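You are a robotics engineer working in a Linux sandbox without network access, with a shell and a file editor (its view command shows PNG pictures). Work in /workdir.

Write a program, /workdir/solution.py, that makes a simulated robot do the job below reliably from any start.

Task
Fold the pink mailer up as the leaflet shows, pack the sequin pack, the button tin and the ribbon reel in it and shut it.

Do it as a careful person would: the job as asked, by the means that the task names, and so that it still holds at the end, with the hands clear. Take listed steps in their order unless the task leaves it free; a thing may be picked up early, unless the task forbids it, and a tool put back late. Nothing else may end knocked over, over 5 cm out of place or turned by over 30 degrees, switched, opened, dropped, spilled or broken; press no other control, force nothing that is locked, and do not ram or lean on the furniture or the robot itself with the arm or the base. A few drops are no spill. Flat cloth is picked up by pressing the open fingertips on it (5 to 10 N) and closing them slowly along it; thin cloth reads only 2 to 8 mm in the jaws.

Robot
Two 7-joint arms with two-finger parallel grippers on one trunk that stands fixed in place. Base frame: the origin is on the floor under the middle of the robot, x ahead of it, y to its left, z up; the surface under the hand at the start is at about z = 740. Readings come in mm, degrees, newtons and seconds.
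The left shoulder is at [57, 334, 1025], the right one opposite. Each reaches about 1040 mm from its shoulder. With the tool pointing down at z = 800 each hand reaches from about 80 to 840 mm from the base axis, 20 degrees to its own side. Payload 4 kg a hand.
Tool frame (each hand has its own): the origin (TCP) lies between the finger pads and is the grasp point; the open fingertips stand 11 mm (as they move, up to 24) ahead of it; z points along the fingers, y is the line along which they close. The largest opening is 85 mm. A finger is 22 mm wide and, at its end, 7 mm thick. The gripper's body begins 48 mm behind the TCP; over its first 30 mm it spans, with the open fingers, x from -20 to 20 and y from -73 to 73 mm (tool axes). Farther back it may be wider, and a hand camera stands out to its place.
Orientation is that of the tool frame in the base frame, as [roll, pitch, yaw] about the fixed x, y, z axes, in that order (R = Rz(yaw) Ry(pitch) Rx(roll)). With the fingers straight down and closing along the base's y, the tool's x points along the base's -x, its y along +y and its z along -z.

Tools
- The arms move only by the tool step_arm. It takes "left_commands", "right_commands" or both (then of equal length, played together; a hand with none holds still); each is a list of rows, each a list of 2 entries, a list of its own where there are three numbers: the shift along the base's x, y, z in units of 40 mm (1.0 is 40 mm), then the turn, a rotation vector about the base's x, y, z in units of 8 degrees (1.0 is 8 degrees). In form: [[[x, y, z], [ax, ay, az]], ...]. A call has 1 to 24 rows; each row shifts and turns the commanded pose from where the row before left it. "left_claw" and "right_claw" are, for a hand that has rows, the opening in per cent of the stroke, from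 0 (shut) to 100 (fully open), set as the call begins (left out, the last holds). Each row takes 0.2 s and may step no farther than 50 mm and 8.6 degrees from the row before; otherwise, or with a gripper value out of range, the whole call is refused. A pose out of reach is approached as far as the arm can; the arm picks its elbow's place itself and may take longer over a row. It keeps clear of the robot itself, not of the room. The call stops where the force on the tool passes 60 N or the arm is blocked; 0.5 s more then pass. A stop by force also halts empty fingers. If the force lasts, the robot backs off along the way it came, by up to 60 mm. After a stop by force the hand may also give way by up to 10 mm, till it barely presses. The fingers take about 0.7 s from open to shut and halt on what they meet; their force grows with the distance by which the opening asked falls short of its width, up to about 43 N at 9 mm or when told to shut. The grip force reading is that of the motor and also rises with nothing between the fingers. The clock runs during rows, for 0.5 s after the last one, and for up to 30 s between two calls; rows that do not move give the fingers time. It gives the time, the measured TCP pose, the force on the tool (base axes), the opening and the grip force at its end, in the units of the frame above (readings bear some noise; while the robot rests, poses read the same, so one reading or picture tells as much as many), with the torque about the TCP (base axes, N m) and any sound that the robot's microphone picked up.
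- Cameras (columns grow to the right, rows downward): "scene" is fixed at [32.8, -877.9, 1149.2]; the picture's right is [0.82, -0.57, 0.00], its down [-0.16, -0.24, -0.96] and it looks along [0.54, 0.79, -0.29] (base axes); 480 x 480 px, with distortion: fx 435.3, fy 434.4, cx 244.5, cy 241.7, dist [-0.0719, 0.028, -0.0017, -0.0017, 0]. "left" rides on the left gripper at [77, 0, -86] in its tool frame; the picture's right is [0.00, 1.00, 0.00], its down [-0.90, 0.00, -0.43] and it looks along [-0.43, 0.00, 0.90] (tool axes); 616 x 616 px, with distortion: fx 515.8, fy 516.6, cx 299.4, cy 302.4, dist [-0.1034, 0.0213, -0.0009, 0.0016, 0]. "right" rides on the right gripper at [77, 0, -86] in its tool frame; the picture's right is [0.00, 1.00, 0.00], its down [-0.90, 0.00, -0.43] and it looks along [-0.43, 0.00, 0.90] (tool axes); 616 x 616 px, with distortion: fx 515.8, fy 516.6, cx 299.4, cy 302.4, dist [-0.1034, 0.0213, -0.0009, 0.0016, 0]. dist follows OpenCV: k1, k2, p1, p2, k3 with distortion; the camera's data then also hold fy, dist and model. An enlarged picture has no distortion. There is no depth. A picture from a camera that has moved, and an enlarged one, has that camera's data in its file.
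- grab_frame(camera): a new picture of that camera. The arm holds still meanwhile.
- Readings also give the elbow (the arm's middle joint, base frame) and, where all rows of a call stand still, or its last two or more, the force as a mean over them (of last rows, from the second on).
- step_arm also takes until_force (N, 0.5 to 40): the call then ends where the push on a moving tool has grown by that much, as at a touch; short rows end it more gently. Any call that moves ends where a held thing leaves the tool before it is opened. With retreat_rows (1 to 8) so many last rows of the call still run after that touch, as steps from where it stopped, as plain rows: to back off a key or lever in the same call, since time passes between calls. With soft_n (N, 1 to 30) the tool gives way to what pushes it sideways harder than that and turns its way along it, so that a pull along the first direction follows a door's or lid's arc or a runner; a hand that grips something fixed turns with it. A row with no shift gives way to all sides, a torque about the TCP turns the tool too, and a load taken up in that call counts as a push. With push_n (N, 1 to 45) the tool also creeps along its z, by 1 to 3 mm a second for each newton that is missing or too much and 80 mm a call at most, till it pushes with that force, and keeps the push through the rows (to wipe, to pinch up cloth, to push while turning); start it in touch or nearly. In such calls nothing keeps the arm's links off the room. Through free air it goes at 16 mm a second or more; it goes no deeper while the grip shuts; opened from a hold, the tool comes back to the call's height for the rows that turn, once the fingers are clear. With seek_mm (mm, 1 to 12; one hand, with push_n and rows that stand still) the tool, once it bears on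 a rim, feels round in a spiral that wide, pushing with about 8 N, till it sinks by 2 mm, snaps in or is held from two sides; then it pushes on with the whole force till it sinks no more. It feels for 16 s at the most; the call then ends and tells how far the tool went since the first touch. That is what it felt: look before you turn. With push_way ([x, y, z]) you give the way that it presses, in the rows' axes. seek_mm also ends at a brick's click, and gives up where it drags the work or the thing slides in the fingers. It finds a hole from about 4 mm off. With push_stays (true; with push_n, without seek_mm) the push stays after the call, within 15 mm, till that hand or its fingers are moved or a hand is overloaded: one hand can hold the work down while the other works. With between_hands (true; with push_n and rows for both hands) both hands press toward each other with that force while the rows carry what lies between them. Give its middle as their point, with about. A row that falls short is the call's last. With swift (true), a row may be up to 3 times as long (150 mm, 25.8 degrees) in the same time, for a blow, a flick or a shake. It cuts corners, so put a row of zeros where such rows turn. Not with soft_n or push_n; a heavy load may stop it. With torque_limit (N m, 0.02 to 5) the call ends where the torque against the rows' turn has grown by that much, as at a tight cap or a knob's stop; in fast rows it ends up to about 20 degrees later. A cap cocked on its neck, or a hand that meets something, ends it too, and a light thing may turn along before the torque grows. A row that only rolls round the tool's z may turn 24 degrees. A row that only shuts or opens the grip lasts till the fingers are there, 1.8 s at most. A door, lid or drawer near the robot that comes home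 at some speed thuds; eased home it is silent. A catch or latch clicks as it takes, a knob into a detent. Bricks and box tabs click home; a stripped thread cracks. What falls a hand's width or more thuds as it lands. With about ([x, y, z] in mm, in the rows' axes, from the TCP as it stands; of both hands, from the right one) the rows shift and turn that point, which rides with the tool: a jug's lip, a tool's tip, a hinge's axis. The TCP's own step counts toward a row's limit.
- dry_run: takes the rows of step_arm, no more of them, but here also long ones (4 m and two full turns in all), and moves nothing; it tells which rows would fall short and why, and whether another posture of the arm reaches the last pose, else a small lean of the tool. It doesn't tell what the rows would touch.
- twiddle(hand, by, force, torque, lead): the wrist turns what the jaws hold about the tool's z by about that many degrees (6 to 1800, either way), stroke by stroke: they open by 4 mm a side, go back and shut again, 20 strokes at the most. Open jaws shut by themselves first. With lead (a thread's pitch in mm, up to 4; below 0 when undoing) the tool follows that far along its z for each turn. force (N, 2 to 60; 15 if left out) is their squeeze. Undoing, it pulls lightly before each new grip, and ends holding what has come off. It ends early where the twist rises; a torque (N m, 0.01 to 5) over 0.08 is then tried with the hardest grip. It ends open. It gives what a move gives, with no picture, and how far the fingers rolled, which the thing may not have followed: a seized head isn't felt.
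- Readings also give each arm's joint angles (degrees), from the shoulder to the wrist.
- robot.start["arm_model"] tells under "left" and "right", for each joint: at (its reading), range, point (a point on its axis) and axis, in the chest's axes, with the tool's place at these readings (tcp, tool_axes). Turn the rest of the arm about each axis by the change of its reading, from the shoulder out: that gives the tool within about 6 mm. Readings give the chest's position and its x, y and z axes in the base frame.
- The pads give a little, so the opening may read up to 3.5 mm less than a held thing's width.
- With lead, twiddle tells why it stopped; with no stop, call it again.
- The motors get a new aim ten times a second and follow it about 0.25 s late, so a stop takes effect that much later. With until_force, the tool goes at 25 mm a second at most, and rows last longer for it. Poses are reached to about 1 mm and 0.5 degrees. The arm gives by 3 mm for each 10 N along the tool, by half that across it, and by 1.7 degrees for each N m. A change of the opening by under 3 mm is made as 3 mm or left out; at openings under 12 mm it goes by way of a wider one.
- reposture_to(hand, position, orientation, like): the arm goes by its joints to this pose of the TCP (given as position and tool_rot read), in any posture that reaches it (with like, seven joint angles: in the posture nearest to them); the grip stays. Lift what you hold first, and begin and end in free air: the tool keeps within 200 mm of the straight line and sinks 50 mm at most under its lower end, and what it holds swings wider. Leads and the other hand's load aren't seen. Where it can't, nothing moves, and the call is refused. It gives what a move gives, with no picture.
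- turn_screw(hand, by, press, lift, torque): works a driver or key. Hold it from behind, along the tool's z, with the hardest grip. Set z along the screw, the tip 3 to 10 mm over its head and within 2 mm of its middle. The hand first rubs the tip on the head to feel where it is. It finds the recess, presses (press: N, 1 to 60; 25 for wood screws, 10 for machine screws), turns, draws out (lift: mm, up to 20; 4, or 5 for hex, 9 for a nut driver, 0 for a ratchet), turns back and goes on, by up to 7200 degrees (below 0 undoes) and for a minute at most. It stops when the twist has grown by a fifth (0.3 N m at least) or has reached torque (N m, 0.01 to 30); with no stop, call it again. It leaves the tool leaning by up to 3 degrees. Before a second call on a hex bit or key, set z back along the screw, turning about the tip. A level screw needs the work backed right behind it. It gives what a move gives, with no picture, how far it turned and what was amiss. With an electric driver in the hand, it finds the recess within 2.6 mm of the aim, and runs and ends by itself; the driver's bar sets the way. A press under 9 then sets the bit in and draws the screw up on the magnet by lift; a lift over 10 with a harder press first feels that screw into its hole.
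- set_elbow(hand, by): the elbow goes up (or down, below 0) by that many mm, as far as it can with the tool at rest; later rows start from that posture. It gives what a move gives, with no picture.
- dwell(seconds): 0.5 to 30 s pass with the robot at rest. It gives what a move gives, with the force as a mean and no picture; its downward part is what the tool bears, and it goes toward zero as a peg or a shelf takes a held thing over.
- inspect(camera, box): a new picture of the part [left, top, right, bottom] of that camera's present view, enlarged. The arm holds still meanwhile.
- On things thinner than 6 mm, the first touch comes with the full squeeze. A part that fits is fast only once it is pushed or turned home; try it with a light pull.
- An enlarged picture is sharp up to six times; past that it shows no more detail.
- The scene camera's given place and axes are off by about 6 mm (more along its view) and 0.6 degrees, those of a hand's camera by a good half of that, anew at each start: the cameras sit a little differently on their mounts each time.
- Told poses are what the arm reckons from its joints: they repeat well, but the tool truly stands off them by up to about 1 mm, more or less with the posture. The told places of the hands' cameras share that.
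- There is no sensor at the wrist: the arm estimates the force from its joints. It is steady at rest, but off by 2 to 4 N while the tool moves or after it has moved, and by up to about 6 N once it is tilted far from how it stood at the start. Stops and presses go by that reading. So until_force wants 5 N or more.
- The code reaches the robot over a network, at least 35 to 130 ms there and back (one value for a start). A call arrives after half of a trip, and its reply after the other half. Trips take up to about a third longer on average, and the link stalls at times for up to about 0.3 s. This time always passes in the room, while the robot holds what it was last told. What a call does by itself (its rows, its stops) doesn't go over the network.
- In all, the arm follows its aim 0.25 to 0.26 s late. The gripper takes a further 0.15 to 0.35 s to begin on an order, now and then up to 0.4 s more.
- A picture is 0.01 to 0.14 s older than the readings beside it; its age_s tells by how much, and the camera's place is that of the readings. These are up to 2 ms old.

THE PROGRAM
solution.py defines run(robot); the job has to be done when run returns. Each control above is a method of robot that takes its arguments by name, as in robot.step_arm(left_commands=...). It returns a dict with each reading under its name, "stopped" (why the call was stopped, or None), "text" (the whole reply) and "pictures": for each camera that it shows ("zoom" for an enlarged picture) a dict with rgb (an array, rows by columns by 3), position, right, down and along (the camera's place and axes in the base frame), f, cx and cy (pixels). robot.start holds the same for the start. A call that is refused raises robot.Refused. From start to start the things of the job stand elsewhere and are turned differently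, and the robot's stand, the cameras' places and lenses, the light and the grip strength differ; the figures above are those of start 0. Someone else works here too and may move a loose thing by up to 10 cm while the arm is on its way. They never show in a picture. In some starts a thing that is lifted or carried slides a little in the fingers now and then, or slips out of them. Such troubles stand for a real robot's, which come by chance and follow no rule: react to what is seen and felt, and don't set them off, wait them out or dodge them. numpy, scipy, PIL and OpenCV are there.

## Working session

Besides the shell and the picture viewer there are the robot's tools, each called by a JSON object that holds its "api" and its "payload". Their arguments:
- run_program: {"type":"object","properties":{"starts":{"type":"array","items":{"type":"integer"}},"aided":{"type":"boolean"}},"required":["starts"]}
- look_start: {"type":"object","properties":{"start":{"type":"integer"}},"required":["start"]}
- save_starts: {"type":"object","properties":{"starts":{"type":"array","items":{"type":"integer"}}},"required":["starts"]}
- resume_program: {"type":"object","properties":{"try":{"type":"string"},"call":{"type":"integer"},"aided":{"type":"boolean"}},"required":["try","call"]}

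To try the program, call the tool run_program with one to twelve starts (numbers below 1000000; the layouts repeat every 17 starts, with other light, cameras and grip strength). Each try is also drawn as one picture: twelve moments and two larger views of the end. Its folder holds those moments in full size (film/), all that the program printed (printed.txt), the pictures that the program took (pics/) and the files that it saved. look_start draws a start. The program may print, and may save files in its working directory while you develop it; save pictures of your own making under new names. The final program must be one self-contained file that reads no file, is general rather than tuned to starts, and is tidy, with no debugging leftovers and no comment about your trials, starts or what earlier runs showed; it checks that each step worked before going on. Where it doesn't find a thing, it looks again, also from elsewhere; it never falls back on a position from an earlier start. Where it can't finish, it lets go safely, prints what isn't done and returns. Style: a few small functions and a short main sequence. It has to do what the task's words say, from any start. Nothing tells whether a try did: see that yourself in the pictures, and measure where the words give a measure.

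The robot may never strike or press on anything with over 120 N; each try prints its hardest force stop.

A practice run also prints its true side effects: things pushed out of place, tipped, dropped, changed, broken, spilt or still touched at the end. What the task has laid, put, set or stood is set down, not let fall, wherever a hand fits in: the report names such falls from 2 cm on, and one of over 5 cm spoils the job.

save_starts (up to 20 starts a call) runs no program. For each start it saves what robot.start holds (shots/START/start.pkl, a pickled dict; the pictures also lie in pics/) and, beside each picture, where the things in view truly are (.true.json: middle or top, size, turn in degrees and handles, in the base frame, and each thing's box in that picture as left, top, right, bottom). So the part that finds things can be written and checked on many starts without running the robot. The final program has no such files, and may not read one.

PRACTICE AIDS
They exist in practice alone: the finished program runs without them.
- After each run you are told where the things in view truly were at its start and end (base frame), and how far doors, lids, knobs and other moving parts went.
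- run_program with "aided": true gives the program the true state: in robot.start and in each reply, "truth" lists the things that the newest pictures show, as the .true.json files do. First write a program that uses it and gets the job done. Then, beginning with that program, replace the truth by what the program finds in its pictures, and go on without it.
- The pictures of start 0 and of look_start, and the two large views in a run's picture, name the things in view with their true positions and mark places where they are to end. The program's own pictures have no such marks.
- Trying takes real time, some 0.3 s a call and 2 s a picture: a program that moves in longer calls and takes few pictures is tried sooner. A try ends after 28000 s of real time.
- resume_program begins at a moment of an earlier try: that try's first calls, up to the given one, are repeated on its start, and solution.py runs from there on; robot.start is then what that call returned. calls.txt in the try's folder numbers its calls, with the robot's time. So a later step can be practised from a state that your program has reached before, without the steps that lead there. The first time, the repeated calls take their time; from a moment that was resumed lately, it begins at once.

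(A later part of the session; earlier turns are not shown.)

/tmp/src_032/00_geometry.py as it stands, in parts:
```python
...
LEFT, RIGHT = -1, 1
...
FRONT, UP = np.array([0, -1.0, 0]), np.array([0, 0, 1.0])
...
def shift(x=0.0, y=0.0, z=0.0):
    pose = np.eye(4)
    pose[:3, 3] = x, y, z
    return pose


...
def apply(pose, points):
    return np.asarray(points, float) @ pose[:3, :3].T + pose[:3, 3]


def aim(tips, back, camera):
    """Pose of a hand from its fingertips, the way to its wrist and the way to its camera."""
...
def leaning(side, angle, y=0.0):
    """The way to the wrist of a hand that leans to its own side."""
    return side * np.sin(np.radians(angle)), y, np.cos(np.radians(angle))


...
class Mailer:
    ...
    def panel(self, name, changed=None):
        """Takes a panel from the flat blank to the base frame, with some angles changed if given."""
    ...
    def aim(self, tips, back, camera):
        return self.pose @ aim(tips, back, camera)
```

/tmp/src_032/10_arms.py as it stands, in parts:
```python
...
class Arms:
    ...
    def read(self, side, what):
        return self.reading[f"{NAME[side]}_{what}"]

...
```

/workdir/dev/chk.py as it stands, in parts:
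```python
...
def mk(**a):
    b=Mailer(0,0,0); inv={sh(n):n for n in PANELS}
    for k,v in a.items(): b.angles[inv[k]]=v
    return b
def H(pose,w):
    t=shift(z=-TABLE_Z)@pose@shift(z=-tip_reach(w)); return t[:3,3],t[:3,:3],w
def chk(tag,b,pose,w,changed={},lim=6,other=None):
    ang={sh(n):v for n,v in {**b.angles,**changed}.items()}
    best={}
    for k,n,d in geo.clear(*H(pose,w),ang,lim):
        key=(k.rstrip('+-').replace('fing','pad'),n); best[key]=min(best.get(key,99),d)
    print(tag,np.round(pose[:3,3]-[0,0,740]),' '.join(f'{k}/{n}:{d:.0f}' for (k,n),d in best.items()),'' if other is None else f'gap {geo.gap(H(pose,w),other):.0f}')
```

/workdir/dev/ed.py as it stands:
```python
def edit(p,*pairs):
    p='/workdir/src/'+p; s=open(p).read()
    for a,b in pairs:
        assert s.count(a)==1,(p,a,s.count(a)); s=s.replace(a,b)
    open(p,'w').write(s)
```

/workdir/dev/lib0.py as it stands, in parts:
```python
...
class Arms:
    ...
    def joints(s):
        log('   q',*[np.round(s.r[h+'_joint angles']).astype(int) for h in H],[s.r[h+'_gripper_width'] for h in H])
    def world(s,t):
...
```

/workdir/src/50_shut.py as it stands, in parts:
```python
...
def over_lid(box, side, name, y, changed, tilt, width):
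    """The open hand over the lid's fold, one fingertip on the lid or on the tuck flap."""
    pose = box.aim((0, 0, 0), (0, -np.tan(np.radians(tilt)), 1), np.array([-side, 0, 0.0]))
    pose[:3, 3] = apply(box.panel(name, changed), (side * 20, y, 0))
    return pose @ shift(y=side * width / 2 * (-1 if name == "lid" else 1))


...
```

```bash
cd /workdir; sed -n 311,348p runs/033_start37/log.txt | cut -c1-220; echo; sed -n 328,346p runs/033_start42/log.txt | cut -c1-220; cat runs/033_start37/printed.txt
```

```text
STAGE pack button tin after call 283
284 pick_up t512 r(502,-15,60) F1,0,1 w85.1 
286 pick_up t513 r(503,-15,30) F-0,-0,2 
287 pick_up t515 r(503,-15,8) F1,0,1 
288 pick_up t516 r(503,-15,9) F1,1,-0 w50.4 
289 put_in t519 r(215,-19,31) F1,0,0  stopped in row 12 (right hand): the held thing left the tool; the commanded pose is now the measured one
290 rise t521 r(216,-20,141) F0,0,-1 
291 rise t522 r(215,-19,140) F1,0,1 w84.8 
292 leave_tray t523 r(200,-36,170) F1,1,-0 
293 rest t524 l(-211,-2,235) F0,-1,1 
294 rest t525 l(-211,-2,235) F0,-1,1 w85.1 
295 rest t528 r(209,-27,236) F0,-1,-1 
296 rest t529 r(209,-27,235) F0,-1,-1 w84.8 
297 rest t530 r(208,-27,235) F1,-2,-1 
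298 look 
  SEEN 473,120,-87 err -0.2,-0.2,0.2
301 rise t531 l(-211,-3,260) F0,-1,-1 
302 rise t532 l(-211,-3,260) F-0,-1,-1 w85.1 
303 find t534 l(-206,58,431) F0,-0,-0 
305 find t534 l(-207,58,430) F0,-0,0 
306 rise t535 l(-207,58,431) F0,-0,0 
307 rise t536 l(-207,58,431) F0,-0,0 w85.1 
308 find t538 l(-14,-73,430) F-0,1,-0 
310 find t540 l(-207,59,431) F0,0,0 
FAILED pack button tin Failed("the button tin isn't in the tray")
311 rest t541 l(-210,-3,235) F-0,-1,1 
312 rest t542 l(-211,-3,235) F-0,-0,-0 w85.1 
313 rest t543 r(208,-27,235) F1,-1,-0 
314 rest t544 r(208,-27,235) F1,-1,-0 w84.8 
315 rest t544 r(208,-27,235) F1,-1,-0 
316 pick_up t548 r(286,-29,60) F0,0,2 w84.8 
318 pick_up t549 r(287,-29,30) F-0,-0,0 
319 pick_up t551 r(287,-30,8) F1,1,2 
320 pick_up t552 r(287,-30,8) F0,1,-1 w49.9 
321 put_in t554 r(215,-20,33) F2,1,-1 
322 look 
  SEEN 473,120,-87 err -0.6,-0.1,0.3
323 put_in t558 r(-22,-21,20) F0,-0,2 

STAGE pack button tin after call 300
301 pick_up t542 r(252,-160,59) F0,-2,3 w85.3 
303 pick_up t543 r(257,-159,29) F2,0,4 
304 pick_up t544 r(258,-159,7) F1,0,3 
305 pick_up t546 r(257,-160,8) F-0,-0,3 w50.3 
306 put_in t548 r(234,-81,30) F0,-1,3  stopped in row 7 (right hand): the held thing left the tool; the commanded pose is now the measured one
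307 rise t549 r(233,-82,140) F-0,-0,4 
308 rise t550 r(233,-81,140) F0,-0,2 w85.3 
309 leave_tray t551 r(199,-35,170) F0,-0,3 
310 rest t552 l(-210,-2,235) F-0,1,1 
311 rest t553 l(-210,-2,235) F-0,1,1 w83.6 
312 rest t556 r(209,-27,235) F1,3,3 
313 rest t557 r(209,-27,235) F1,2,3 w85.3 
314 rest t558 r(209,-27,235) F0,2,4 
315 look 
  SEEN 480,117,-87 err 0.9,-0.8,0.3
FAILED pack button tin Failed("the button tin isn't in the tray")
318 rest t560 l(-210,-2,235) F-1,1,1 
319 rest t560 l(-210,-2,235) F-1,2,1 w83.6 
The mailer is folded, packed and shut.
```

```bash
cd /workdir; awk '/STAGE shut_lid/{f=1} f' runs/033_start44/log.txt | cut -c1-250; for r in runs/033_*/log.txt runs/032_*/log.txt; do echo $r $(awk '/STAGE shut_lid/{f=1} f' $r | grep SEEN | awk '{print $2}'); done
```

```text
STAGE shut_lid after call 370
371 look 
  SEEN 472,117,-88 err -0.4,-0.7,-0.0 lid=-2/-1 tuck=54/53
372 pin_wall t658 l(-101,-11,72) F-1,0,1 w6.4 
373 pin_wall t660 l(-95,-11,61) F-9,-5,29 M472,116,741,-87,0 Lt=94 Li=86
374 look 
  SEEN 472,115,-88 err -0.2,-0.5,-0.3
375 fold_wing t662 r(161,86,133) F1,-0,-2 w0.0 
376 fold_wing t666 r(63,34,103) F2,-2,-1 M471,115,741,-89,0 lid=-3 Rw=149
377 fold_wing t671 M471,115,741,-88,0
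378 fold_wing t673 r(107,31,103) F-1,0,-1 Rw=87
379 fold_wing t675 r(165,24,140) F1,1,-2 M471,114,741,-88,0 lid=-1
380 rest t676 r(209,-24,234) F-1,-0,-3 
381 rest t677 r(208,-24,235) F-1,-0,-1 w85.1 
382 rest t678 r(208,-24,235) F-1,-0,-1 
383 look 
  SEEN 471,113,-89 err 0.1,-1.2,-0.3 Rw=79/87
384 lower_lid t681 r(20,61,226) F-1,-1,0 w36.8 
385 lower_lid t683 r(19,51,174) F-2,-4,6 lid=2 tuck=103
386 lower_lid t687 l(-95,-13,61) F-3,-6,27 r(19,-29,100) F-1,-4,3 M456,110,741,-97,0 lid=50 tuck=136 Lw=91 Rw=88
387 lower_lid t688 l(-95,-13,63) F-3,-2,8 r(20,-34,86) F-1,0,1 M456,110,741,-96,0 lid=61 Lw=88 stopped in row 5 (right hand): the held thing left the tool; the commanded pose is now the measured one
388 lower_lid t690 r(19,-62,81) F-2,-0,3 w85.1 M456,109,741,-97,0 lid=65 tuck=104
389 lower_lid t692 r(18,-67,62) F-2,-2,4 M455,109,741,-97,0 lid=91 tuck=88
390 shut_lid t696 
391 ease_off t696 r(19,-68,95) F-1,-1,-0 
392 rest t699 r(209,-20,235) F-1,-1,-1 B=91
393 rest t700 r(208,-21,235) F-1,-1,-1 w85.1 
394 rest t702 r(210,-20,235) F-0,1,-1 
395 ease_off t703 l(-95,-13,96) F1,-1,-1 M455,108,741,-97,0
396 rest t706 l(-209,-10,234) F2,0,0 
397 rest t708 l(-209,-10,233) F1,-2,1 w85.1 
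398 rest t709 l(-210,-10,235) F1,0,1 
399 rest t710 l(-211,-10,235) F1,0,1 
400 rest t711 l(-211,-10,235) F1,0,1 w85.1 
401 look 
  SEEN 455,106,-97 err 0.2,-2.0,0.2 lid=91/91 tuck=90/89
  ITEMS sequin pack:-15,47/-2,33,11 y83 t0 button tin:-57,-9/-55,-18,11 y-69 t0 ribbon reel:16,-7/22,-28,11 y-177 t0
END 401 24 cpu s
runs/033_start29/log.txt 474,120,-91 474,119,-91 473,117,-92 473,115,-91
runs/033_start36/log.txt 480,176,-87 480,176,-87 480,173,-88 478,171,-88
runs/033_start37/log.txt 473,122,-87 473,122,-87 473,120,-88 472,117,-87
runs/033_start40/log.txt 475,127,-89 475,126,-89 474,124,-90 473,121,-89
runs/033_start42/log.txt 481,119,-87 482,117,-87 482,116,-87 481,114,-87
runs/033_start43/log.txt 532,100,-89 532,99,-89 533,98,-89 531,96,-89
runs/033_start44/log.txt 472,117,-88 472,115,-88 471,113,-89 455,106,-97
runs/033_start49/log.txt
runs/032_start18/log.txt 481,121,-89 481,119,-89 481,116,-90 480,115,-89
runs/032_start21/log.txt 538,77,-88 540,75,-88 538,71,-90 536,72,-89
runs/032_start24/log.txt 476,120,-90 476,119,-90 474,117,-92 474,115,-91
runs/032_start28/log.txt 475,131,-90 475,131,-90 474,129,-91 470,126,-92
runs/032_start29/log.txt
runs/032_start30/log.txt 495,120,-89 495,119,-89 495,118,-89 494,115,-89
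runs/032_start31/log.txt 477,118,-87 477,117,-88 478,115,-88 477,113,-88
runs/032_start33/log.txt 484,118,-90 483,117,-90 483,115,-90 482,112,-90
```

```bash
cd /workdir; cat dev/chk.py | head -70; grep -c "left the tool" runs/03[23]_*/log.txt; for r in runs/033_*/log.txt; do grep " lower_lid" $r | sed -n 3,4p | cut -c1-200; done
```

```text
import sys,glob; sys.path.insert(0,'/workdir/dev'); import geo, numpy as np
exec(''.join(open(f).read() for f in sorted(glob.glob('/workdir/src/[0-8]*.py'))))
def sh(n): return {'front':'F','back':'B','lid':'lid','tuck':'tuck','floor':'floor'}.get(n) or n[0].upper()+''.join(w[0] for w in n.split()[1:])
def mk(**a):
    b=Mailer(0,0,0); inv={sh(n):n for n in PANELS}
    for k,v in a.items(): b.angles[inv[k]]=v
    return b
def H(pose,w):
    t=shift(z=-TABLE_Z)@pose@shift(z=-tip_reach(w)); return t[:3,3],t[:3,:3],w
def chk(tag,b,pose,w,changed={},lim=6,other=None):
    ang={sh(n):v for n,v in {**b.angles,**changed}.items()}
    best={}
    for k,n,d in geo.clear(*H(pose,w),ang,lim):
        key=(k.rstrip('+-').replace('fing','pad'),n); best[key]=min(best.get(key,99),d)
    print(tag,np.round(pose[:3,3]-[0,0,740]),' '.join(f'{k}/{n}:{d:.0f}' for (k,n),d in best.items()),'' if other is None else f'gap {geo.gap(H(pose,w),other):.0f}')
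runs/032_start18/log.txt:1
runs/032_start21/log.txt:2
runs/032_start24/log.txt:0
runs/032_start28/log.txt:1
runs/032_start29/log.txt:2
runs/032_start30/log.txt:0
runs/032_start31/log.txt:2
runs/032_start33/log.txt:1
runs/033_start29/log.txt:2
runs/033_start36/log.txt:1
runs/033_start37/log.txt:2
runs/033_start40/log.txt:2
runs/033_start42/log.txt:3
runs/033_start43/log.txt:0
runs/033_start44/log.txt:2
runs/033_start49/log.txt:0
403 lower_lid t754 r(20,-30,100) F-4,-2,3 M475,117,741,-92,0 lid=58 tuck=108 Lw=89 Rw=88
404 lower_lid t756 r(20,-38,81) F-3,2,2 lid=70 tuck=103
373 lower_lid t688 r(19,-31,99) F2,-1,2 lid=58 tuck=110 Lw=90
374 lower_lid t690 l(-95,-11,60) F-6,-4,26 r(20,-39,81) F3,-0,1 lid=70 tuck=104
420 lower_lid t720 r(19,-29,99) F-1,1,2 lid=58 tuck=110 Lw=89 Rw=88
421 lower_lid t722 r(20,-38,80) F-1,1,2 lid=70 tuck=105
374 lower_lid t668 r(19,-25,100) F-2,3,4 M474,123,741,-90,0 lid=58 tuck=126 Lw=89
375 lower_lid t670 r(19,-37,81) F-0,-1,1 lid=70 tuck=108
431 lower_lid t743 r(19,-29,98) F-0,-0,5 lid=57 tuck=113 Lw=89 Rw=88
432 lower_lid t744 r(20,-38,79) F0,3,6 lid=70 tuck=107
395 lower_lid t697 r(19,-29,101) F-0,2,2 M531,97,741,-89,0 lid=56 tuck=116 Lw=89 Rw=88
396 lower_lid t698 r(20,-38,81) F-1,3,1 lid=70 tuck=109
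386 lower_lid t687 l(-95,-13,61) F-3,-6,27 r(19,-29,100) F-1,-4,3 M456,110,741,-97,0 lid=50 tuck=136 Lw=91 Rw=88
387 lower_lid t688 l(-95,-13,63) F-3,-2,8 r(20,-34,86) F-1,0,1 M456,110,741,-96,0 lid=61 Lw=88 stopped in row 5 (right hand): the held thing left the tool; the commanded pose is now the measured one
```

```bash
cd /workdir; grep -h "left the tool" runs/03[23]_*/log.txt | awk '{print $2}' | sort | uniq -c; grep -h "left the tool" runs/033_*/log.txt | cut -c1-230
cat > /tmp/c.py <<'E'
exec(open('/workdir/dev/chk.py').read())
b=mk(F=90,B=90,Lo=90,Lt=90,Li=90,Ro=90,Rt=90,Ri=90,Lfe=90,Lbe=90,Rfe=90,Rbe=90,Lw=88,Rw=88,tuck=55)
hold=b.aim((-95,-11,61),leaning(LEFT,42),FRONT)
def over_lid(box, side, name, y, changed, tilt, width,x,cam):
    pose = box.aim((0, 0, 0), (0, -np.tan(np.radians(tilt)), 1), np.array([cam, 0, 0.0]))
    pose[:3, 3] = apply(box.panel(name, changed), (x, y, 0))
    return pose @ shift(y=-cam * width / 2 * (-1 if name == "lid" else 1))
for x,cam in((20,-1),(0,-1),(-15,-1),(-30,-1),(-30,1)):
    print(x,cam,[round(geo.gap(H(over_lid(b,1,'tuck',266,{'lid':l,'tuck':t},max(l-35,0),37,x,cam),37),H(hold,6.5))) for l,t in((0,112),(30,114),(45,114),(60,114),(72,106))],
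      [round(geo.gap(H(over_lid(b,1,'lid',206,{'lid':l},t,85,x,cam),85),H(hold,6.5))) for l,t in((72,15),(80,0),(93,0))])
E
python3 /tmp/c.py
```

```text
     13 lock_side
      1 lower_lid
      1 make_room
      3 put_in
      3 roll_side
185 lock_side t366 l(-95,4,7) F-0,1,1 r(95,-5,12) F-4,-1,-1 w9.2 M474,121,742,-91,0 Rt=70 Ri=110 stopped in row 2 (right hand): the held thing left the tool; the commanded pose is now the measured one
234 lock_side t455 l(-97,-4,12) F-4,3,3 w9.2 r(92,-6,66) F1,0,1 M476,123,741,-91,0 Lt=70 Li=110 Ri=89 stopped in row 2 (left hand): the held thing left the tool; the commanded pose is now the measured one
166 roll_side t329 l(-94,2,6) F-2,-0,4 r(92,-5,12) F0,-0,0 w33.3 M475,174,741,-87,0 Rt=89 Ri=74 Ro=90 stopped in row 1 (right hand): the held thing left the tool; the commanded pose is now the measured one
228 lock_side t420 l(-97,-4,11) F-1,0,2 w9.1 r(92,-6,66) F2,-0,1 M474,122,742,-87,0 Lt=72 Li=108 Rt=91 stopped in row 2 (left hand): the held thing left the tool; the commanded pose is now the measured one
289 put_in t519 r(215,-19,31) F1,0,0  stopped in row 12 (right hand): the held thing left the tool; the commanded pose is now the measured one
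165 roll_side t321 l(-95,6,7) F-2,-0,2 r(91,-5,11) F1,1,0 w34.4 M474,124,741,-89,0 Rt=87 Ri=76 stopped in row 1 (right hand): the held thing left the tool; the commanded pose is now the measured one
214 lock_side t407 l(-98,-3,11) F-1,1,-3 w9.2 r(93,-6,66) F-1,0,1 M476,124,742,-89,0 Lt=73 Li=107 stopped in row 2 (left hand): the held thing left the tool; the commanded pose is now the measured one
28 make_room t40 r(-259,-138,16) F-1,2,5  stopped in row 11 (right hand): the held thing left the tool; the commanded pose is now the measured one
197 lock_side t366 l(-94,6,7) F-1,0,0 r(96,-6,11) F-1,-2,4 w9.2 M477,117,741,-87,0 Rt=70 Ri=110 stopped in row 2 (right hand): the held thing left the tool; the commanded pose is now the measured one
306 put_in t548 r(234,-81,30) F0,-1,3  stopped in row 7 (right hand): the held thing left the tool; the commanded pose is now the measured one
179 lock_side t335 l(-96,4,8) F-5,-1,4 r(93,-5,10) F5,-2,3 w9.3 M470,122,741,-88,0 Rt=69 Ri=111 Ro=90 stopped in row 2 (right hand): the held thing left the tool; the commanded pose is now the measured one
387 lower_lid t688 l(-95,-13,63) F-3,-2,8 r(20,-34,86) F-1,0,1 M456,110,741,-96,0 lid=61 Lw=88 stopped in row 5 (right hand): the held thing left the tool; the commanded pose is now the measured oneTraceback (most recent call last):
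  File "/tmp/c.py", line 9, in <module>
    print(x,cam,[round(geo.gap(H(over_lid(b,1,'tuck',266,{'lid':l,'tuck':t},max(l-35,0),37,x,cam),37),H(hold,6.5))) for l,t in((0,112),(30,114),(45,114),(60,114),(72,106))],
                 ~~~~~^^^^^^^^^^^^^^^^^^^^^^^^^^^^^^^^^^^^^^^^^^^^^^^^^^^^^^^^^^^^^^^^^^^^^^^^^^^^^^^^^^^^^^^^^^^^^
OverflowError: cannot convert float infinity to integer
```

```bash
cd /workdir; sed -i 's/round(geo.gap(/np.round(geo.gap(/g; s/\[np.round/[float(np.round/g; s/H(hold,6.5)))/H(hold,6.5))))/g' /tmp/c.py; python3 /tmp/c.py; grep -n "def gap" -A14 dev/geo.py; grep -h "lower_lid" runs/033_start40/calls.txt | head -3; sed -n 370,378p runs/033_start40/calls.txt | cut -c1-300
```

```text
20 -1 [inf, 80.0, 63.0, 58.0, 74.0] [60.0, 45.0, 44.0]
0 -1 [98.0, 73.0, 54.0, 47.0, 60.0] [51.0, 34.0, 34.0]
-15 -1 [84.0, 70.0, 51.0, 43.0, 45.0] [48.0, 29.0, 30.0]
-30 -1 [70.0, 60.0, 41.0, 38.0, 31.0] [35.0, 29.0, 29.0]
-30 1 [70.0, 60.0, 55.0, 53.0, 50.0] [50.0, 38.0, 37.0]
94:def gap(a,b):
95-    A=np.vstack([v@a[1].T+a[0] for v in hand(a[2]).values()])[::2]; B=np.vstack([v@b[1].T+b[0] for v in hand(b[2]).values()])[::2]
96-    return cKDTree(A).query(B,distance_upper_bound=99)[0].min()
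97-def draw(hands,ang,view,size=400,scale=0.9,c=(0,20,90)):
98-    az,el=np.radians(view); v=np.array([np.sin(az)*np.cos(el),-np.cos(az)*np.cos(el),np.sin(el)]); r=np.array([np.cos(az),np.sin(az),0]); u=np.cross(v,r)
99-    im=np.full((size,size,3),255,np.uint8); pr=lambda P: np.c_[size/2+scale*(P-c)@r,size/2-scale*(P-c)@u].astype(np.int32)
100-    for (tcp,R,w),col in zip(hands,((160,60,0),(0,110,0))):
101-        for k,p in hand(w).items():
102-            hull=cv2.convexHull(pr(p@R.T+tcp)) if not k.startswith('link') else None
103-            if hull is not None: cv2.polylines(im,[hull],True,col,1)
104-            else:
105-                for x,y in pr(p@R.T+tcp):
106-                    if 0<=x<size and 0<=y<size: im[y,x]=col
107-    for n,(R,t) in frames(ang).items():
108-        cv2.polylines(im,[pr(np.c_[PAN[n][3],np.full(len(PAN[n][3]),1.5)]@R.T+t)],True,(120,80,255),1)
370 659.5 s reposture_to
371 659.6 s grab_frame
372 662.4 s step_arm
373 664.7 s step_arm
374 668.2 s step_arm
375 670.0 s step_arm
376 671.6 s step_arm
377 673.4 s step_arm
378 676.9 s dwell
```

```bash
cd /workdir; cat > /tmp/e.py <<'E'
exec(open('/workdir/dev/ed.py').read())
edit('50_shut.py',('''    """The open hand over the lid's fold, one fingertip on the lid or on the tuck flap."""''','''    """The open hand over the lid's fold, one fingertip on the lid or on the tuck flap, near the hand that holds the tray."""'''),
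("(side * 20, y, 0))","(-side * 10, y, 0))"))
E
python3 /tmp/e.py; cat dev/build.sh; dev/build.sh; python3 -m pyflakes solution.py; python3 - <<'E'
import re,ast
s=open('/workdir/solution.py').read(); t=ast.parse(s)
names=[n.name for n in ast.walk(t) if isinstance(n,(ast.FunctionDef,ast.ClassDef))]+[x.id for n in t.body if isinstance(n,ast.Assign) for g in n.targets for x in ast.walk(g) if isinstance(x,ast.Name)]
print([n for n in names if len(re.findall(r'\b'+n+r'\b',s))<2]); print(len(s.splitlines()),max(map(len,s.splitlines())), sum(len(l)>130 for l in s.splitlines()))
E
grep -n -B1 -A3 '^$' solution.py | grep -c xx
```

```text
#!/bin/bash
# build.sh [test-file] : sources + hooks + test; no argument = final program
cd /workdir; if [ -z "$1" ]; then cat src/[0-9]*.py > solution.py; else cat src/[0-9]*.py dev/hooks.py "$1" > solution.py; fi
[]
1161 151 13
0
python3.13: No module named pyflakes
```

{"api": "run_program", "payload": {"starts": [50,51,52,53,54,55,56,57,58,66]}}

```text
start 50: the program ran to its end; ended at 702 s after 401 calls; force stops 0; side effects: none; picture: runs/034_start50/film.png
truly, at the start (base frame, mm): pink mailer middle [511.0, 93.0, 741.0], turned -108.0 degrees; sequin pack middle [467.0, 370.0, 748.0], turned 110.0 degrees; pink mailer inside top [515.0, 91.0, 743.0], turned -108.0 degrees; button tin middle [361.0, -182.0, 748.0], turned -154.0 degrees; ribbon reel middle [467.0, -316.0, 748.0], turned -16.0 degrees; pink mailer left front ear middle [465.0, 236.0, 741.0], turned to -0.0 degrees (shut 90.0, open 0.0); pink mailer left outer wall middle [553.0, 216.0, 741.0], turned to -0.0 degrees (shut 90.0, open 0.0); pink mailer left wall top middle [564.0, 249.0, 741.0], turned to 0.0 degrees (shut 90.0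, open 0.0); pink mailer left inner wall middle [574.0, 282.0, 741.0], turned to 0.0 degrees (shut 90.0, open 0.0); pink mailer right inner wall middle [449.0, -96.0, 741.0], turned to 0.0 degrees (shut 90.0, open 0.0); pink mailer front wall middle [426.0, 121.0, 741.0], turned to 0.0 degrees (shut 90.0, open 0.0); pink mailer right wall top middle [459.0, -64.0, 741.0], turned to 0.0 degrees (shut 90.0, open 0.0); pink mailer right back ear middle [558.0, -51.0, 741.0], turned to 0.0 degrees (shut 90.0, open 0.0); pink mailer left back ear middle [634.0, 179.0, 741.0], turned to 0.0 degrees (shut 90.0, open 0.0); leaflet middle [747.0, -305.0, 873.0], turned -100.0 degrees; pink mailer right outer wall middle [470.0, -31.0, 741.0], turned to -0.0 degrees (shut 90.0, open 0.0)
truly, at the end (base frame, mm): pink mailer right wall top middle [481.0, 28.0, 804.0], turned to 91.7 degrees (shut 90.0, open 0.0); pink mailer left wall top middle [483.0, 218.0, 804.0], turned to 94.2 degrees (shut 90.0, open 0.0); pink mailer right outer wall middle [480.0, 25.0, 773.0], turned to 89.6 degrees (shut 90.0, open 0.0); pink mailer right lid wing middle [481.0, 36.0, 779.0], turned to 89.0 degrees (shut 90.0, open 0.0); pink mailer left outer wall middle [483.0, 222.0, 773.0], turned to 89.6 degrees (shut 90.0, open 0.0); pink mailer left lid wing middle [483.0, 211.0, 779.0], turned to 88.0 degrees (shut 90.0, open 0.0); pink mailer right inner wall middle [481.0, 32.0, 773.0], turned to 87.7 degrees (shut 90.0, open 0.0); pink mailer right front ear middle [447.0, 28.0, 772.0], turned to 89.5 degrees (shut 90.0, open 0.0); pink mailer left inner wall middle [483.0, 215.0, 773.0], turned to 86.1 degrees (shut 90.0, open 0.0); pink mailer lid middle [482.0, 123.0, 802.0], turned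 to 91.2 degrees (shut 90.0, open 0.0); pink mailer front wall middle [422.0, 124.0, 773.0], turned to 89.3 degrees (shut 90.0, open 0.0); pink mailer tuck flap middle [425.0, 124.0, 772.0], turned to 88.4 degrees (shut 90.0, open 0.0); pink mailer back wall middle [540.0, 122.0, 773.0], turned to 91.1 degrees (shut 90.0, open 0.0); leaflet middle [747.0, -305.0, 873.0], turned -100.0 degrees
truly, parts that move: pink mailer left front ear turns from 90 (shut) to 0 (open) degrees: -0 at the start, -27.3 to 140 on the way, 89.5 at the end; pink mailer left outer wall turns from 90 (shut) to 0 (open) degrees: -0 at the start, -0.1 to 90.5 on the way, 89.6 at the end; pink mailer left wall top turns from 90 (shut) to 0 (open) degrees: 0 at the start, -0.2 to 98.7 on the way, 94.2 at the end; pink mailer left inner wall turns from 90 (shut) to 0 (open) degrees: 0 at the start, 0 to 108.8 on the way, 86.1 at the end; pink mailer right inner wall turns from 90 (shut) to 0 (open) degrees: 0 at the start, 0 to 103.7 on the way, 87.7 at the end; pink mailer front wall turns from 90 (shut) to 0 (open) degrees: 0 at the start, 0 to 146.3 on the way, 89.3 at the end; pink mailer right wall top turns from 90 (shut) to 0 (open) degrees: 0 at the start, -0.4 to 96.1 on the way, 91.7 at the end; pink mailer right back ear turns from 90 (shut) to 0 (open) degrees: 0 at the start, -14.3 to 140.1 on the way, 89.5 at the end
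The mailer is folded, packed and shut.

start 51: the program ran to its end; ended at 774 s after 420 calls; force stops 1, the hardest at 60 N; side effects: none; picture: runs/034_start51/film.png
truly, at the start (base frame, mm): pink mailer middle [502.0, 138.0, 741.0], turned -97.0 degrees; sequin pack middle [353.0, 313.0, 748.0], turned 96.0 degrees; pink mailer inside top [506.0, 138.0, 743.0], turned -97.0 degrees; button tin middle [445.0, -260.0, 748.0], turned -128.0 degrees; ribbon reel middle [389.0, -141.0, 748.0], turned -46.0 degrees; pink mailer right inner wall middle [478.0, -59.0, 741.0], turned to 0.0 degrees (shut 90.0, open 0.0); pink mailer right wall top middle [482.0, -25.0, 741.0], turned to 0.0 degrees (shut 90.0, open 0.0); pink mailer right outer wall middle [487.0, 9.0, 741.0], turned to -0.0 degrees (shut 90.0, open 0.0); pink mailer right back ear middle [576.0, 7.0, 741.0], turned to 0.0 degrees (shut 90.0, open 0.0); leaflet middle [679.0, -352.0, 873.0], turned -82.0 degrees; pink mailer left front ear middle [428.0, 269.0, 741.0], turned to -0.0 degrees (shut 90.0, open 0.0); pink mailer left outer wall middle [518.0, 267.0, 741.0], turned to -0.0 degrees (shut 90.0, open 0.0); pink mailer left wall top middle [522.0, 302.0, 741.0], turned to 0.0 degrees (shut 90.0, open 0.0); pink mailer right lid wing middle [668.0, 7.0, 741.0], turned to 0.0 degrees (shut 90.0, open 0.0); pink mailer left inner wall middle [526.0, 336.0, 741.0], turned to 0.0 degrees (shut 90.0, open 0.0); pink mailer right front ear middle [399.0, 29.0, 741.0], turned to -0.0 degrees (shut 90.0, open 0.0)
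truly, at the end (base frame, mm): pink mailer right wall top middle [480.0, 73.0, 805.0], turned to 89.3 degrees (shut 90.0, open 0.0); pink mailer left wall top middle [485.0, 263.0, 804.0], turned to 94.0 degrees (shut 90.0, open 0.0); pink mailer right outer wall middle [480.0, 70.0, 773.0], turned to 89.6 degrees (shut 90.0, open 0.0); pink mailer right lid wing middle [481.0, 81.0, 779.0], turned to 89.1 degrees (shut 90.0, open 0.0); pink mailer right inner wall middle [480.0, 77.0, 774.0], turned to 90.1 degrees (shut 90.0, open 0.0); pink mailer left outer wall middle [485.0, 267.0, 773.0], turned to 89.6 degrees (shut 90.0, open 0.0); pink mailer left lid wing middle [486.0, 256.0, 779.0], turned to 88.0 degrees (shut 90.0, open 0.0); pink mailer left inner wall middle [485.0, 260.0, 773.0], turned to 86.3 degrees (shut 90.0, open 0.0); pink mailer lid middle [483.0, 168.0, 802.0], turned to 91.2 degrees (shut 90.0, open 0.0); pink mailer front wall middle [423.0, 170.0, 773.0], turned to 89.3 degrees (shut 90.0, open 0.0); pink mailer tuck flap middle [426.0, 170.0, 772.0], turned to 88.4 degrees (shut 90.0, open 0.0); pink mailer back wall middle [541.0, 167.0, 773.0], turned to 91.1 degrees (shut 90.0, open 0.0); leaflet middle [679.0, -352.0, 873.0], turned -82.0 degrees
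truly, parts that move: pink mailer right inner wall turns from 90 (shut) to 0 (open) degrees: 0 at the start, 0 to 109.7 on the way, 90.1 at the end; pink mailer right wall top turns from 90 (shut) to 0 (open) degrees: 0 at the start, -0.4 to 95.1 on the way, 89.3 at the end; pink mailer right outer wall turns from 90 (shut) to 0 (open) degrees: -0 at the start, -0.3 to 90.4 on the way, 89.6 at the end; pink mailer right back ear turns from 90 (shut) to 0 (open) degrees: 0 at the start, -16.8 to 139.4 on the way, 89.5 at the end; pink mailer left front ear turns from 90 (shut) to 0 (open) degrees: -0 at the start, -26.8 to 141.8 on the way, 89.5 at the end; pink mailer left outer wall turns from 90 (shut) to 0 (open) degrees: -0 at the start, -0 to 90.5 on the way, 89.6 at the end; pink mailer left wall top turns from 90 (shut) to 0 (open) degrees: 0 at the start, 0 to 98.9 on the way, 94 at the end; pink mailer right lid wing turns from 90 (shut) to 0 (open) degrees: 0 at the start, 0 to 148.6 on the way, 89.1 at the end
The mailer is folded, packed and shut.

start 52: the program ran to its end; ended at 736 s after 399 calls; force stops 0; side effects: none; picture: runs/034_start52/film.png
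truly, at the start (base frame, mm): pink mailer middle [551.0, 77.0, 741.0], turned 165.0 degrees; sequin pack middle [450.0, 492.0, 748.0], turned -110.0 degrees; pink mailer inside top [550.0, 73.0, 743.0], turned 165.0 degrees; button tin middle [433.0, -359.0, 748.0], turned -130.0 degrees; ribbon reel middle [392.0, -248.0, 748.0], turned 143.0 degrees; pink mailer tuck flap middle [483.0, -179.0, 741.0], turned to -0.0 degrees (shut 90.0, open 0.0); pink mailer lid middle [505.0, -96.0, 741.0], turned to -0.0 degrees (shut 90.0, open 0.0); pink mailer right front ear middle [456.0, 194.0, 741.0], turned to -0.0 degrees (shut 90.0, open 0.0); pink mailer left lid wing middle [612.0, -125.0, 741.0], turned to 0.0 degrees (shut 90.0, open 0.0); pink mailer back wall middle [528.0, -10.0, 741.0], turned to -0.0 degrees (shut 90.0, open 0.0); pink mailer right lid wing middle [398.0, -69.0, 741.0], turned to 0.0 degrees (shut 90.0, open 0.0); pink mailer front wall middle [574.0, 164.0, 741.0], turned to 0.0 degrees (shut 90.0, open 0.0); pink mailer left back ear middle [645.0, -40.0, 741.0], turned to 0.0 degrees (shut 90.0, open 0.0); pink mailer right outer wall middle [425.0, 110.0, 741.0], turned to -0.0 degrees (shut 90.0, open 0.0); pink mailer right wall top middle [391.0, 119.0, 741.0], turned to 0.0 degrees (shut 90.0, open 0.0); leaflet middle [770.0, -274.0, 873.0], turned -93.0 degrees
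truly, at the end (base frame, mm): pink mailer right wall top middle [470.0, 21.0, 805.0], turned to 89.1 degrees (shut 90.0, open 0.0); pink mailer left wall top middle [472.0, 211.0, 804.0], turned to 94.2 degrees (shut 90.0, open 0.0); pink mailer right outer wall middle [470.0, 18.0, 773.0], turned to 89.6 degrees (shut 90.0, open 0.0); pink mailer right lid wing middle [471.0, 29.0, 779.0], turned to 89.1 degrees (shut 90.0, open 0.0); pink mailer left outer wall middle [472.0, 215.0, 773.0], turned to 89.6 degrees (shut 90.0, open 0.0); pink mailer right inner wall middle [470.0, 25.0, 774.0], turned to 90.3 degrees (shut 90.0, open 0.0); pink mailer left lid wing middle [473.0, 204.0, 779.0], turned to 88.1 degrees (shut 90.0, open 0.0); pink mailer right front ear middle [437.0, 21.0, 772.0], turned to 89.5 degrees (shut 90.0, open 0.0); pink mailer left inner wall middle [472.0, 208.0, 773.0], turned to 86.0 degrees (shut 90.0, open 0.0); pink mailer lid middle [471.0, 116.0, 802.0], turned to 91.1 degrees (shut 90.0, open 0.0); pink mailer front wall middle [412.0, 117.0, 773.0], turned to 89.2 degrees (shut 90.0, open 0.0); pink mailer tuck flap middle [415.0, 117.0, 772.0], turned to 88.5 degrees (shut 90.0, open 0.0); pink mailer back wall middle [529.0, 115.0, 773.0], turned to 91.1 degrees (shut 90.0, open 0.0); leaflet middle [770.0, -274.0, 873.0], turned -93.0 degrees
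truly, parts that move: pink mailer tuck flap turns from 90 (shut) to 0 (open) degrees: -0 at the start, -1 to 111.9 on the way, 88.5 at the end; pink mailer lid turns from 90 (shut) to 0 (open) degrees: -0 at the start, -3.5 to 91.1 on the way, 91.1 at the end; pink mailer right front ear turns from 90 (shut) to 0 (open) degrees: -0 at the start, -22.2 to 141.9 on the way, 89.5 at the end; pink mailer left lid wing turns from 90 (shut) to 0 (open) degrees: 0 at the start, -11.7 to 140.4 on the way, 88.1 at the end; pink mailer back wall turns from 90 (shut) to 0 (open) degrees: -0 at the start, -0 to 91.2 on the way, 91.1 at the end; pink mailer right lid wing turns from 90 (shut) to 0 (open) degrees: 0 at the start, 0 to 149.7 on the way, 89.1 at the end; pink mailer front wall turns from 90 (shut) to 0 (open) degrees: 0 at the start, 0 to 144.4 on the way, 89.2 at the end; pink mailer left back ear turns from 90 (shut) to 0 (open) degrees: 0 at the start, -14.1 to 138.7 on the way, 89.5 at the end
The mailer is folded, packed and shut.

start 53: the program ran to its end; ended at 759 s after 394 calls; force stops 0; side effects: none; picture: runs/034_start53/film.png
truly, at the start (base frame, mm): pink mailer middle [493.0, 139.0, 741.0], turned -61.0 degrees; sequin pack middle [626.0, 483.0, 748.0], turned -155.0 degrees; pink mailer inside top [496.0, 140.0, 743.0], turned -61.0 degrees; button tin middle [617.0, -294.0, 748.0], turned 105.0 degrees; ribbon reel middle [567.0, -201.0, 748.0], turned 65.0 degrees; pink mailer left back ear middle [512.0, 288.0, 741.0], turned to 0.0 degrees (shut 90.0, open 0.0); pink mailer left lid wing middle [597.0, 322.0, 741.0], turned to 0.0 degrees (shut 90.0, open 0.0); pink mailer left inner wall middle [397.0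, 313.0, 741.0], turned to 0.0 degrees (shut 90.0, open 0.0); pink mailer left wall top middle [413.0, 283.0, 741.0], turned to 0.0 degrees (shut 90.0, open 0.0); pink mailer left outer wall middle [430.0, 252.0, 741.0], turned to -0.0 degrees (shut 90.0, open 0.0); pink mailer lid middle [650.0, 225.0, 741.0], turned to -0.0 degrees (shut 90.0, open 0.0); pink mailer back wall middle [572.0, 182.0, 741.0], turned to -0.0 degrees (shut 90.0, open 0.0); pink mailer right front ear middle [473.0, -11.0, 741.0], turned to -0.0 degrees (shut 90.0, open 0.0); pink mailer tuck flap middle [725.0, 266.0, 741.0], turned to -0.0 degrees (shut 90.0, open 0.0); pink mailer left front ear middle [356.0, 202.0, 741.0], turned to -0.0 degrees (shut 90.0, open 0.0); pink mailer right inner wall middle [588.0, -36.0, 741.0], turned to 0.0 degrees (shut 90.0, open 0.0)
truly, at the end (base frame, mm): pink mailer right wall top middle [483.0, 78.0, 804.0], turned to 91.7 degrees (shut 90.0, open 0.0); pink mailer left wall top middle [474.0, 268.0, 804.0], turned to 94.1 degrees (shut 90.0, open 0.0); pink mailer right outer wall middle [483.0, 75.0, 773.0], turned to 89.6 degrees (shut 90.0, open 0.0); pink mailer right lid wing middle [483.0, 86.0, 779.0], turned to 89.8 degrees (shut 90.0, open 0.0); pink mailer left outer wall middle [473.0, 271.0, 773.0], turned to 89.6 degrees (shut 90.0, open 0.0); pink mailer right inner wall middle [483.0, 82.0, 773.0], turned to 87.7 degrees (shut 90.0, open 0.0); pink mailer left lid wing middle [475.0, 261.0, 779.0], turned to 87.9 degrees (shut 90.0, open 0.0); pink mailer left inner wall middle [474.0, 265.0, 773.0], turned to 86.3 degrees (shut 90.0, open 0.0); pink mailer lid middle [479.0, 173.0, 802.0], turned to 91.2 degrees (shut 90.0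, open 0.0); pink mailer front wall middle [419.0, 170.0, 773.0], turned to 89.3 degrees (shut 90.0, open 0.0); pink mailer tuck flap middle [422.0, 170.0, 772.0], turned to 88.4 degrees (shut 90.0, open 0.0); pink mailer back wall middle [537.0, 176.0, 773.0], turned to 91.1 degrees (shut 90.0, open 0.0)
truly, parts that move: pink mailer left back ear turns from 90 (shut) to 0 (open) degrees: 0 at the start, -14.2 to 137.9 on the way, 89.5 at the end; pink mailer left lid wing turns from 90 (shut) to 0 (open) degrees: 0 at the start, -11.3 to 139.4 on the way, 87.9 at the end; pink mailer left inner wall turns from 90 (shut) to 0 (open) degrees: 0 at the start, 0 to 104.9 on the way, 86.3 at the end; pink mailer left wall top turns from 90 (shut) to 0 (open) degrees: 0 at the start, -0.4 to 99.1 on the way, 94.1 at the end; pink mailer left outer wall turns from 90 (shut) to 0 (open) degrees: -0 at the start, -0 to 90.5 on the way, 89.6 at the end; pink mailer lid turns from 90 (shut) to 0 (open) degrees: -0 at the start, -3.5 to 91.2 on the way, 91.2 at the end; pink mailer back wall turns from 90 (shut) to 0 (open) degrees: -0 at the start, -0 to 92 on the way, 91.1 at the end; pink mailer right front ear turns from 90 (shut) to 0 (open) degrees: -0 at the start, -26.8 to 142.2 on the way, 89.5 at the end
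The mailer is folded, packed and shut.

start 54: the program ran to its end; ended at 740 s after 419 calls; force stops 0; side effects: none; picture: runs/034_start54/film.png
truly, at the start (base frame, mm): pink mailer middle [386.0, 39.0, 741.0], turned -50.0 degrees; sequin pack middle [411.0, 376.0, 748.0], turned -15.0 degrees; pink mailer inside top [389.0, 41.0, 743.0], turned -50.0 degrees; button tin middle [488.0, -383.0, 748.0], turned -92.0 degrees; ribbon reel middle [326.0, -193.0, 748.0], turned 113.0 degrees; pink mailer lid middle [523.0, 155.0, 741.0], turned to -0.0 degrees (shut 90.0, open 0.0); pink mailer left lid wing middle [452.0, 239.0, 741.0], turned to 0.0 degrees (shut 90.0, open 0.0); pink mailer tuck flap middle [588.0, 210.0, 741.0], turned to -0.0 degrees (shut 90.0, open 0.0); pink mailer back wall middle [455.0, 97.0, 741.0], turned to -0.0 degrees (shut 90.0, open 0.0); pink mailer left back ear middle [376.0, 189.0, 741.0], turned to 0.0 degrees (shut 90.0, open 0.0); pink mailer right lid wing middle [595.0, 71.0, 741.0], turned to 0.0 degrees (shut 90.0, open 0.0); pink mailer right front ear middle [397.0, -112.0, 741.0], turned to -0.0 degrees (shut 90.0, open 0.0); pink mailer right back ear middle [533.0, 4.0, 741.0], turned to 0.0 degrees (shut 90.0, open 0.0); pink mailer right inner wall middle [515.0, -113.0, 741.0], turned to 0.0 degrees (shut 90.0, open 0.0); pink mailer right wall top middle [493.0, -87.0, 741.0], turned to 0.0 degrees (shut 90.0, open 0.0); pink mailer right outer wall middle [470.0, -61.0, 741.0], turned to -0.0 degrees (shut 90.0, open 0.0)
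truly, at the end (base frame, mm): pink mailer right wall top middle [474.0, 18.0, 804.0], turned to 91.5 degrees (shut 90.0, open 0.0); pink mailer left wall top middle [466.0, 208.0, 804.0], turned to 94.2 degrees (shut 90.0, open 0.0); pink mailer right outer wall middle [474.0, 15.0, 773.0], turned to 89.6 degrees (shut 90.0, open 0.0); pink mailer left outer wall middle [466.0, 212.0, 773.0], turned to 89.6 degrees (shut 90.0, open 0.0); pink mailer right lid wing middle [474.0, 26.0, 779.0], turned to 89.0 degrees (shut 90.0, open 0.0); pink mailer left lid wing middle [467.0, 201.0, 779.0], turned to 87.9 degrees (shut 90.0, open 0.0); pink mailer right inner wall middle [474.0, 22.0, 773.0], turned to 87.9 degrees (shut 90.0, open 0.0); pink mailer left inner wall middle [466.0, 205.0, 773.0], turned to 86.2 degrees (shut 90.0, open 0.0); pink mailer lid middle [470.0, 113.0, 802.0], turned to 91.2 degrees (shut 90.0, open 0.0); pink mailer front wall middle [411.0, 111.0, 773.0], turned to 89.3 degrees (shut 90.0, open 0.0); pink mailer tuck flap middle [414.0, 111.0, 772.0], turned to 88.4 degrees (shut 90.0, open 0.0); pink mailer back wall middle [528.0, 116.0, 773.0], turned to 91.1 degrees (shut 90.0, open 0.0); leaflet middle [715.0, -311.0, 873.0], turned -92.0 degrees
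truly, parts that move: pink mailer lid turns from 90 (shut) to 0 (open) degrees: -0 at the start, -2.8 to 91.2 on the way, 91.2 at the end; pink mailer left lid wing turns from 90 (shut) to 0 (open) degrees: 0 at the start, -11.9 to 141.8 on the way, 87.9 at the end; pink mailer tuck flap turns from 90 (shut) to 0 (open) degrees: -0 at the start, -0.5 to 108.6 on the way, 88.4 at the end; pink mailer back wall turns from 90 (shut) to 0 (open) degrees: -0 at the start, -0 to 91.1 on the way, 91.1 at the end; pink mailer left back ear turns from 90 (shut) to 0 (open) degrees: 0 at the start, -16.6 to 141.6 on the way, 89.5 at the end; pink mailer right lid wing turns from 90 (shut) to 0 (open) degrees: 0 at the start, 0 to 148.2 on the way, 89 at the end; pink mailer right front ear turns from 90 (shut) to 0 (open) degrees: -0 at the start, -19.5 to 142.2 on the way, 89.5 at the end; pink mailer right back ear turns from 90 (shut) to 0 (open) degrees: 0 at the start, -16.6 to 137.2 on the way, 89.5 at the end
The mailer is folded, packed and shut.

start 55: the program ran to its end; ended at 720 s after 417 calls; force stops 0; side effects: none; picture: runs/034_start55/film.png
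truly, at the start (base frame, mm): pink mailer middle [565.0, -21.0, 741.0], turned -78.0 degrees; sequin pack middle [630.0, 325.0, 748.0], turned 54.0 degrees; pink mailer inside top [569.0, -20.0, 743.0], turned -78.0 degrees; button tin middle [616.0, -397.0, 748.0], turned -35.0 degrees; ribbon reel middle [716.0, -214.0, 748.0], turned 41.0 degrees; pink mailer left front ear middle [452.0, 79.0, 741.0], turned to -0.0 degrees (shut 90.0, open 0.0); pink mailer left wall top middle [531.0, 140.0, 741.0], turned to 0.0 degrees (shut 90.0, open 0.0); pink mailer left inner wall middle [523.0, 174.0, 741.0], turned to 0.0 degrees (shut 90.0, open 0.0); pink mailer left outer wall middle [538.0, 106.0, 741.0], turned to -0.0 degrees (shut 90.0, open 0.0); pink mailer right front ear middle [503.0, -158.0, 741.0], turned to -0.0 degrees (shut 90.0, open 0.0); pink mailer right inner wall middle [606.0, -216.0, 741.0], turned to 0.0 degrees (shut 90.0, open 0.0); pink mailer right wall top middle [599.0, -182.0, 741.0], turned to 0.0 degrees (shut 90.0, open 0.0); pink mailer front wall middle [476.0, -40.0, 741.0], turned to 0.0 degrees (shut 90.0, open 0.0); pink mailer right outer wall middle [592.0, -148.0, 741.0], turned to -0.0 degrees (shut 90.0, open 0.0); pink mailer left back ear middle [627.0, 116.0, 741.0], turned to 0.0 degrees (shut 90.0, open 0.0); pink mailer back wall middle [653.0, -2.0, 741.0], turned to -0.0 degrees (shut 90.0, open 0.0)
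truly, at the end (base frame, mm): pink mailer right wall top middle [543.0, -9.0, 805.0], turned to 90.0 degrees (shut 90.0, open 0.0); pink mailer left wall top middle [537.0, 181.0, 804.0], turned to 94.0 degrees (shut 90.0, open 0.0); pink mailer right outer wall middle [543.0, -13.0, 773.0], turned to 89.6 degrees (shut 90.0, open 0.0); pink mailer right lid wing middle [543.0, -2.0, 779.0], turned to 89.0 degrees (shut 90.0, open 0.0); pink mailer left outer wall middle [537.0, 184.0, 773.0], turned to 89.6 degrees (shut 90.0, open 0.0); pink mailer left lid wing middle [538.0, 174.0, 779.0], turned to 87.9 degrees (shut 90.0, open 0.0); pink mailer right inner wall middle [543.0, -6.0, 774.0], turned to 89.4 degrees (shut 90.0, open 0.0); pink mailer left inner wall middle [537.0, 178.0, 773.0], turned to 86.3 degrees (shut 90.0, open 0.0); pink mailer lid middle [540.0, 86.0, 802.0], turned to 91.2 degrees (shut 90.0, open 0.0); pink mailer front wall middle [481.0, 84.0, 773.0], turned to 89.3 degrees (shut 90.0, open 0.0); pink mailer tuck flap middle [484.0, 84.0, 772.0], turned to 88.4 degrees (shut 90.0, open 0.0); pink mailer back wall middle [598.0, 87.0, 773.0], turned to 91.1 degrees (shut 90.0, open 0.0); leaflet middle [876.0, -343.0, 873.0], turned -90.0 degrees
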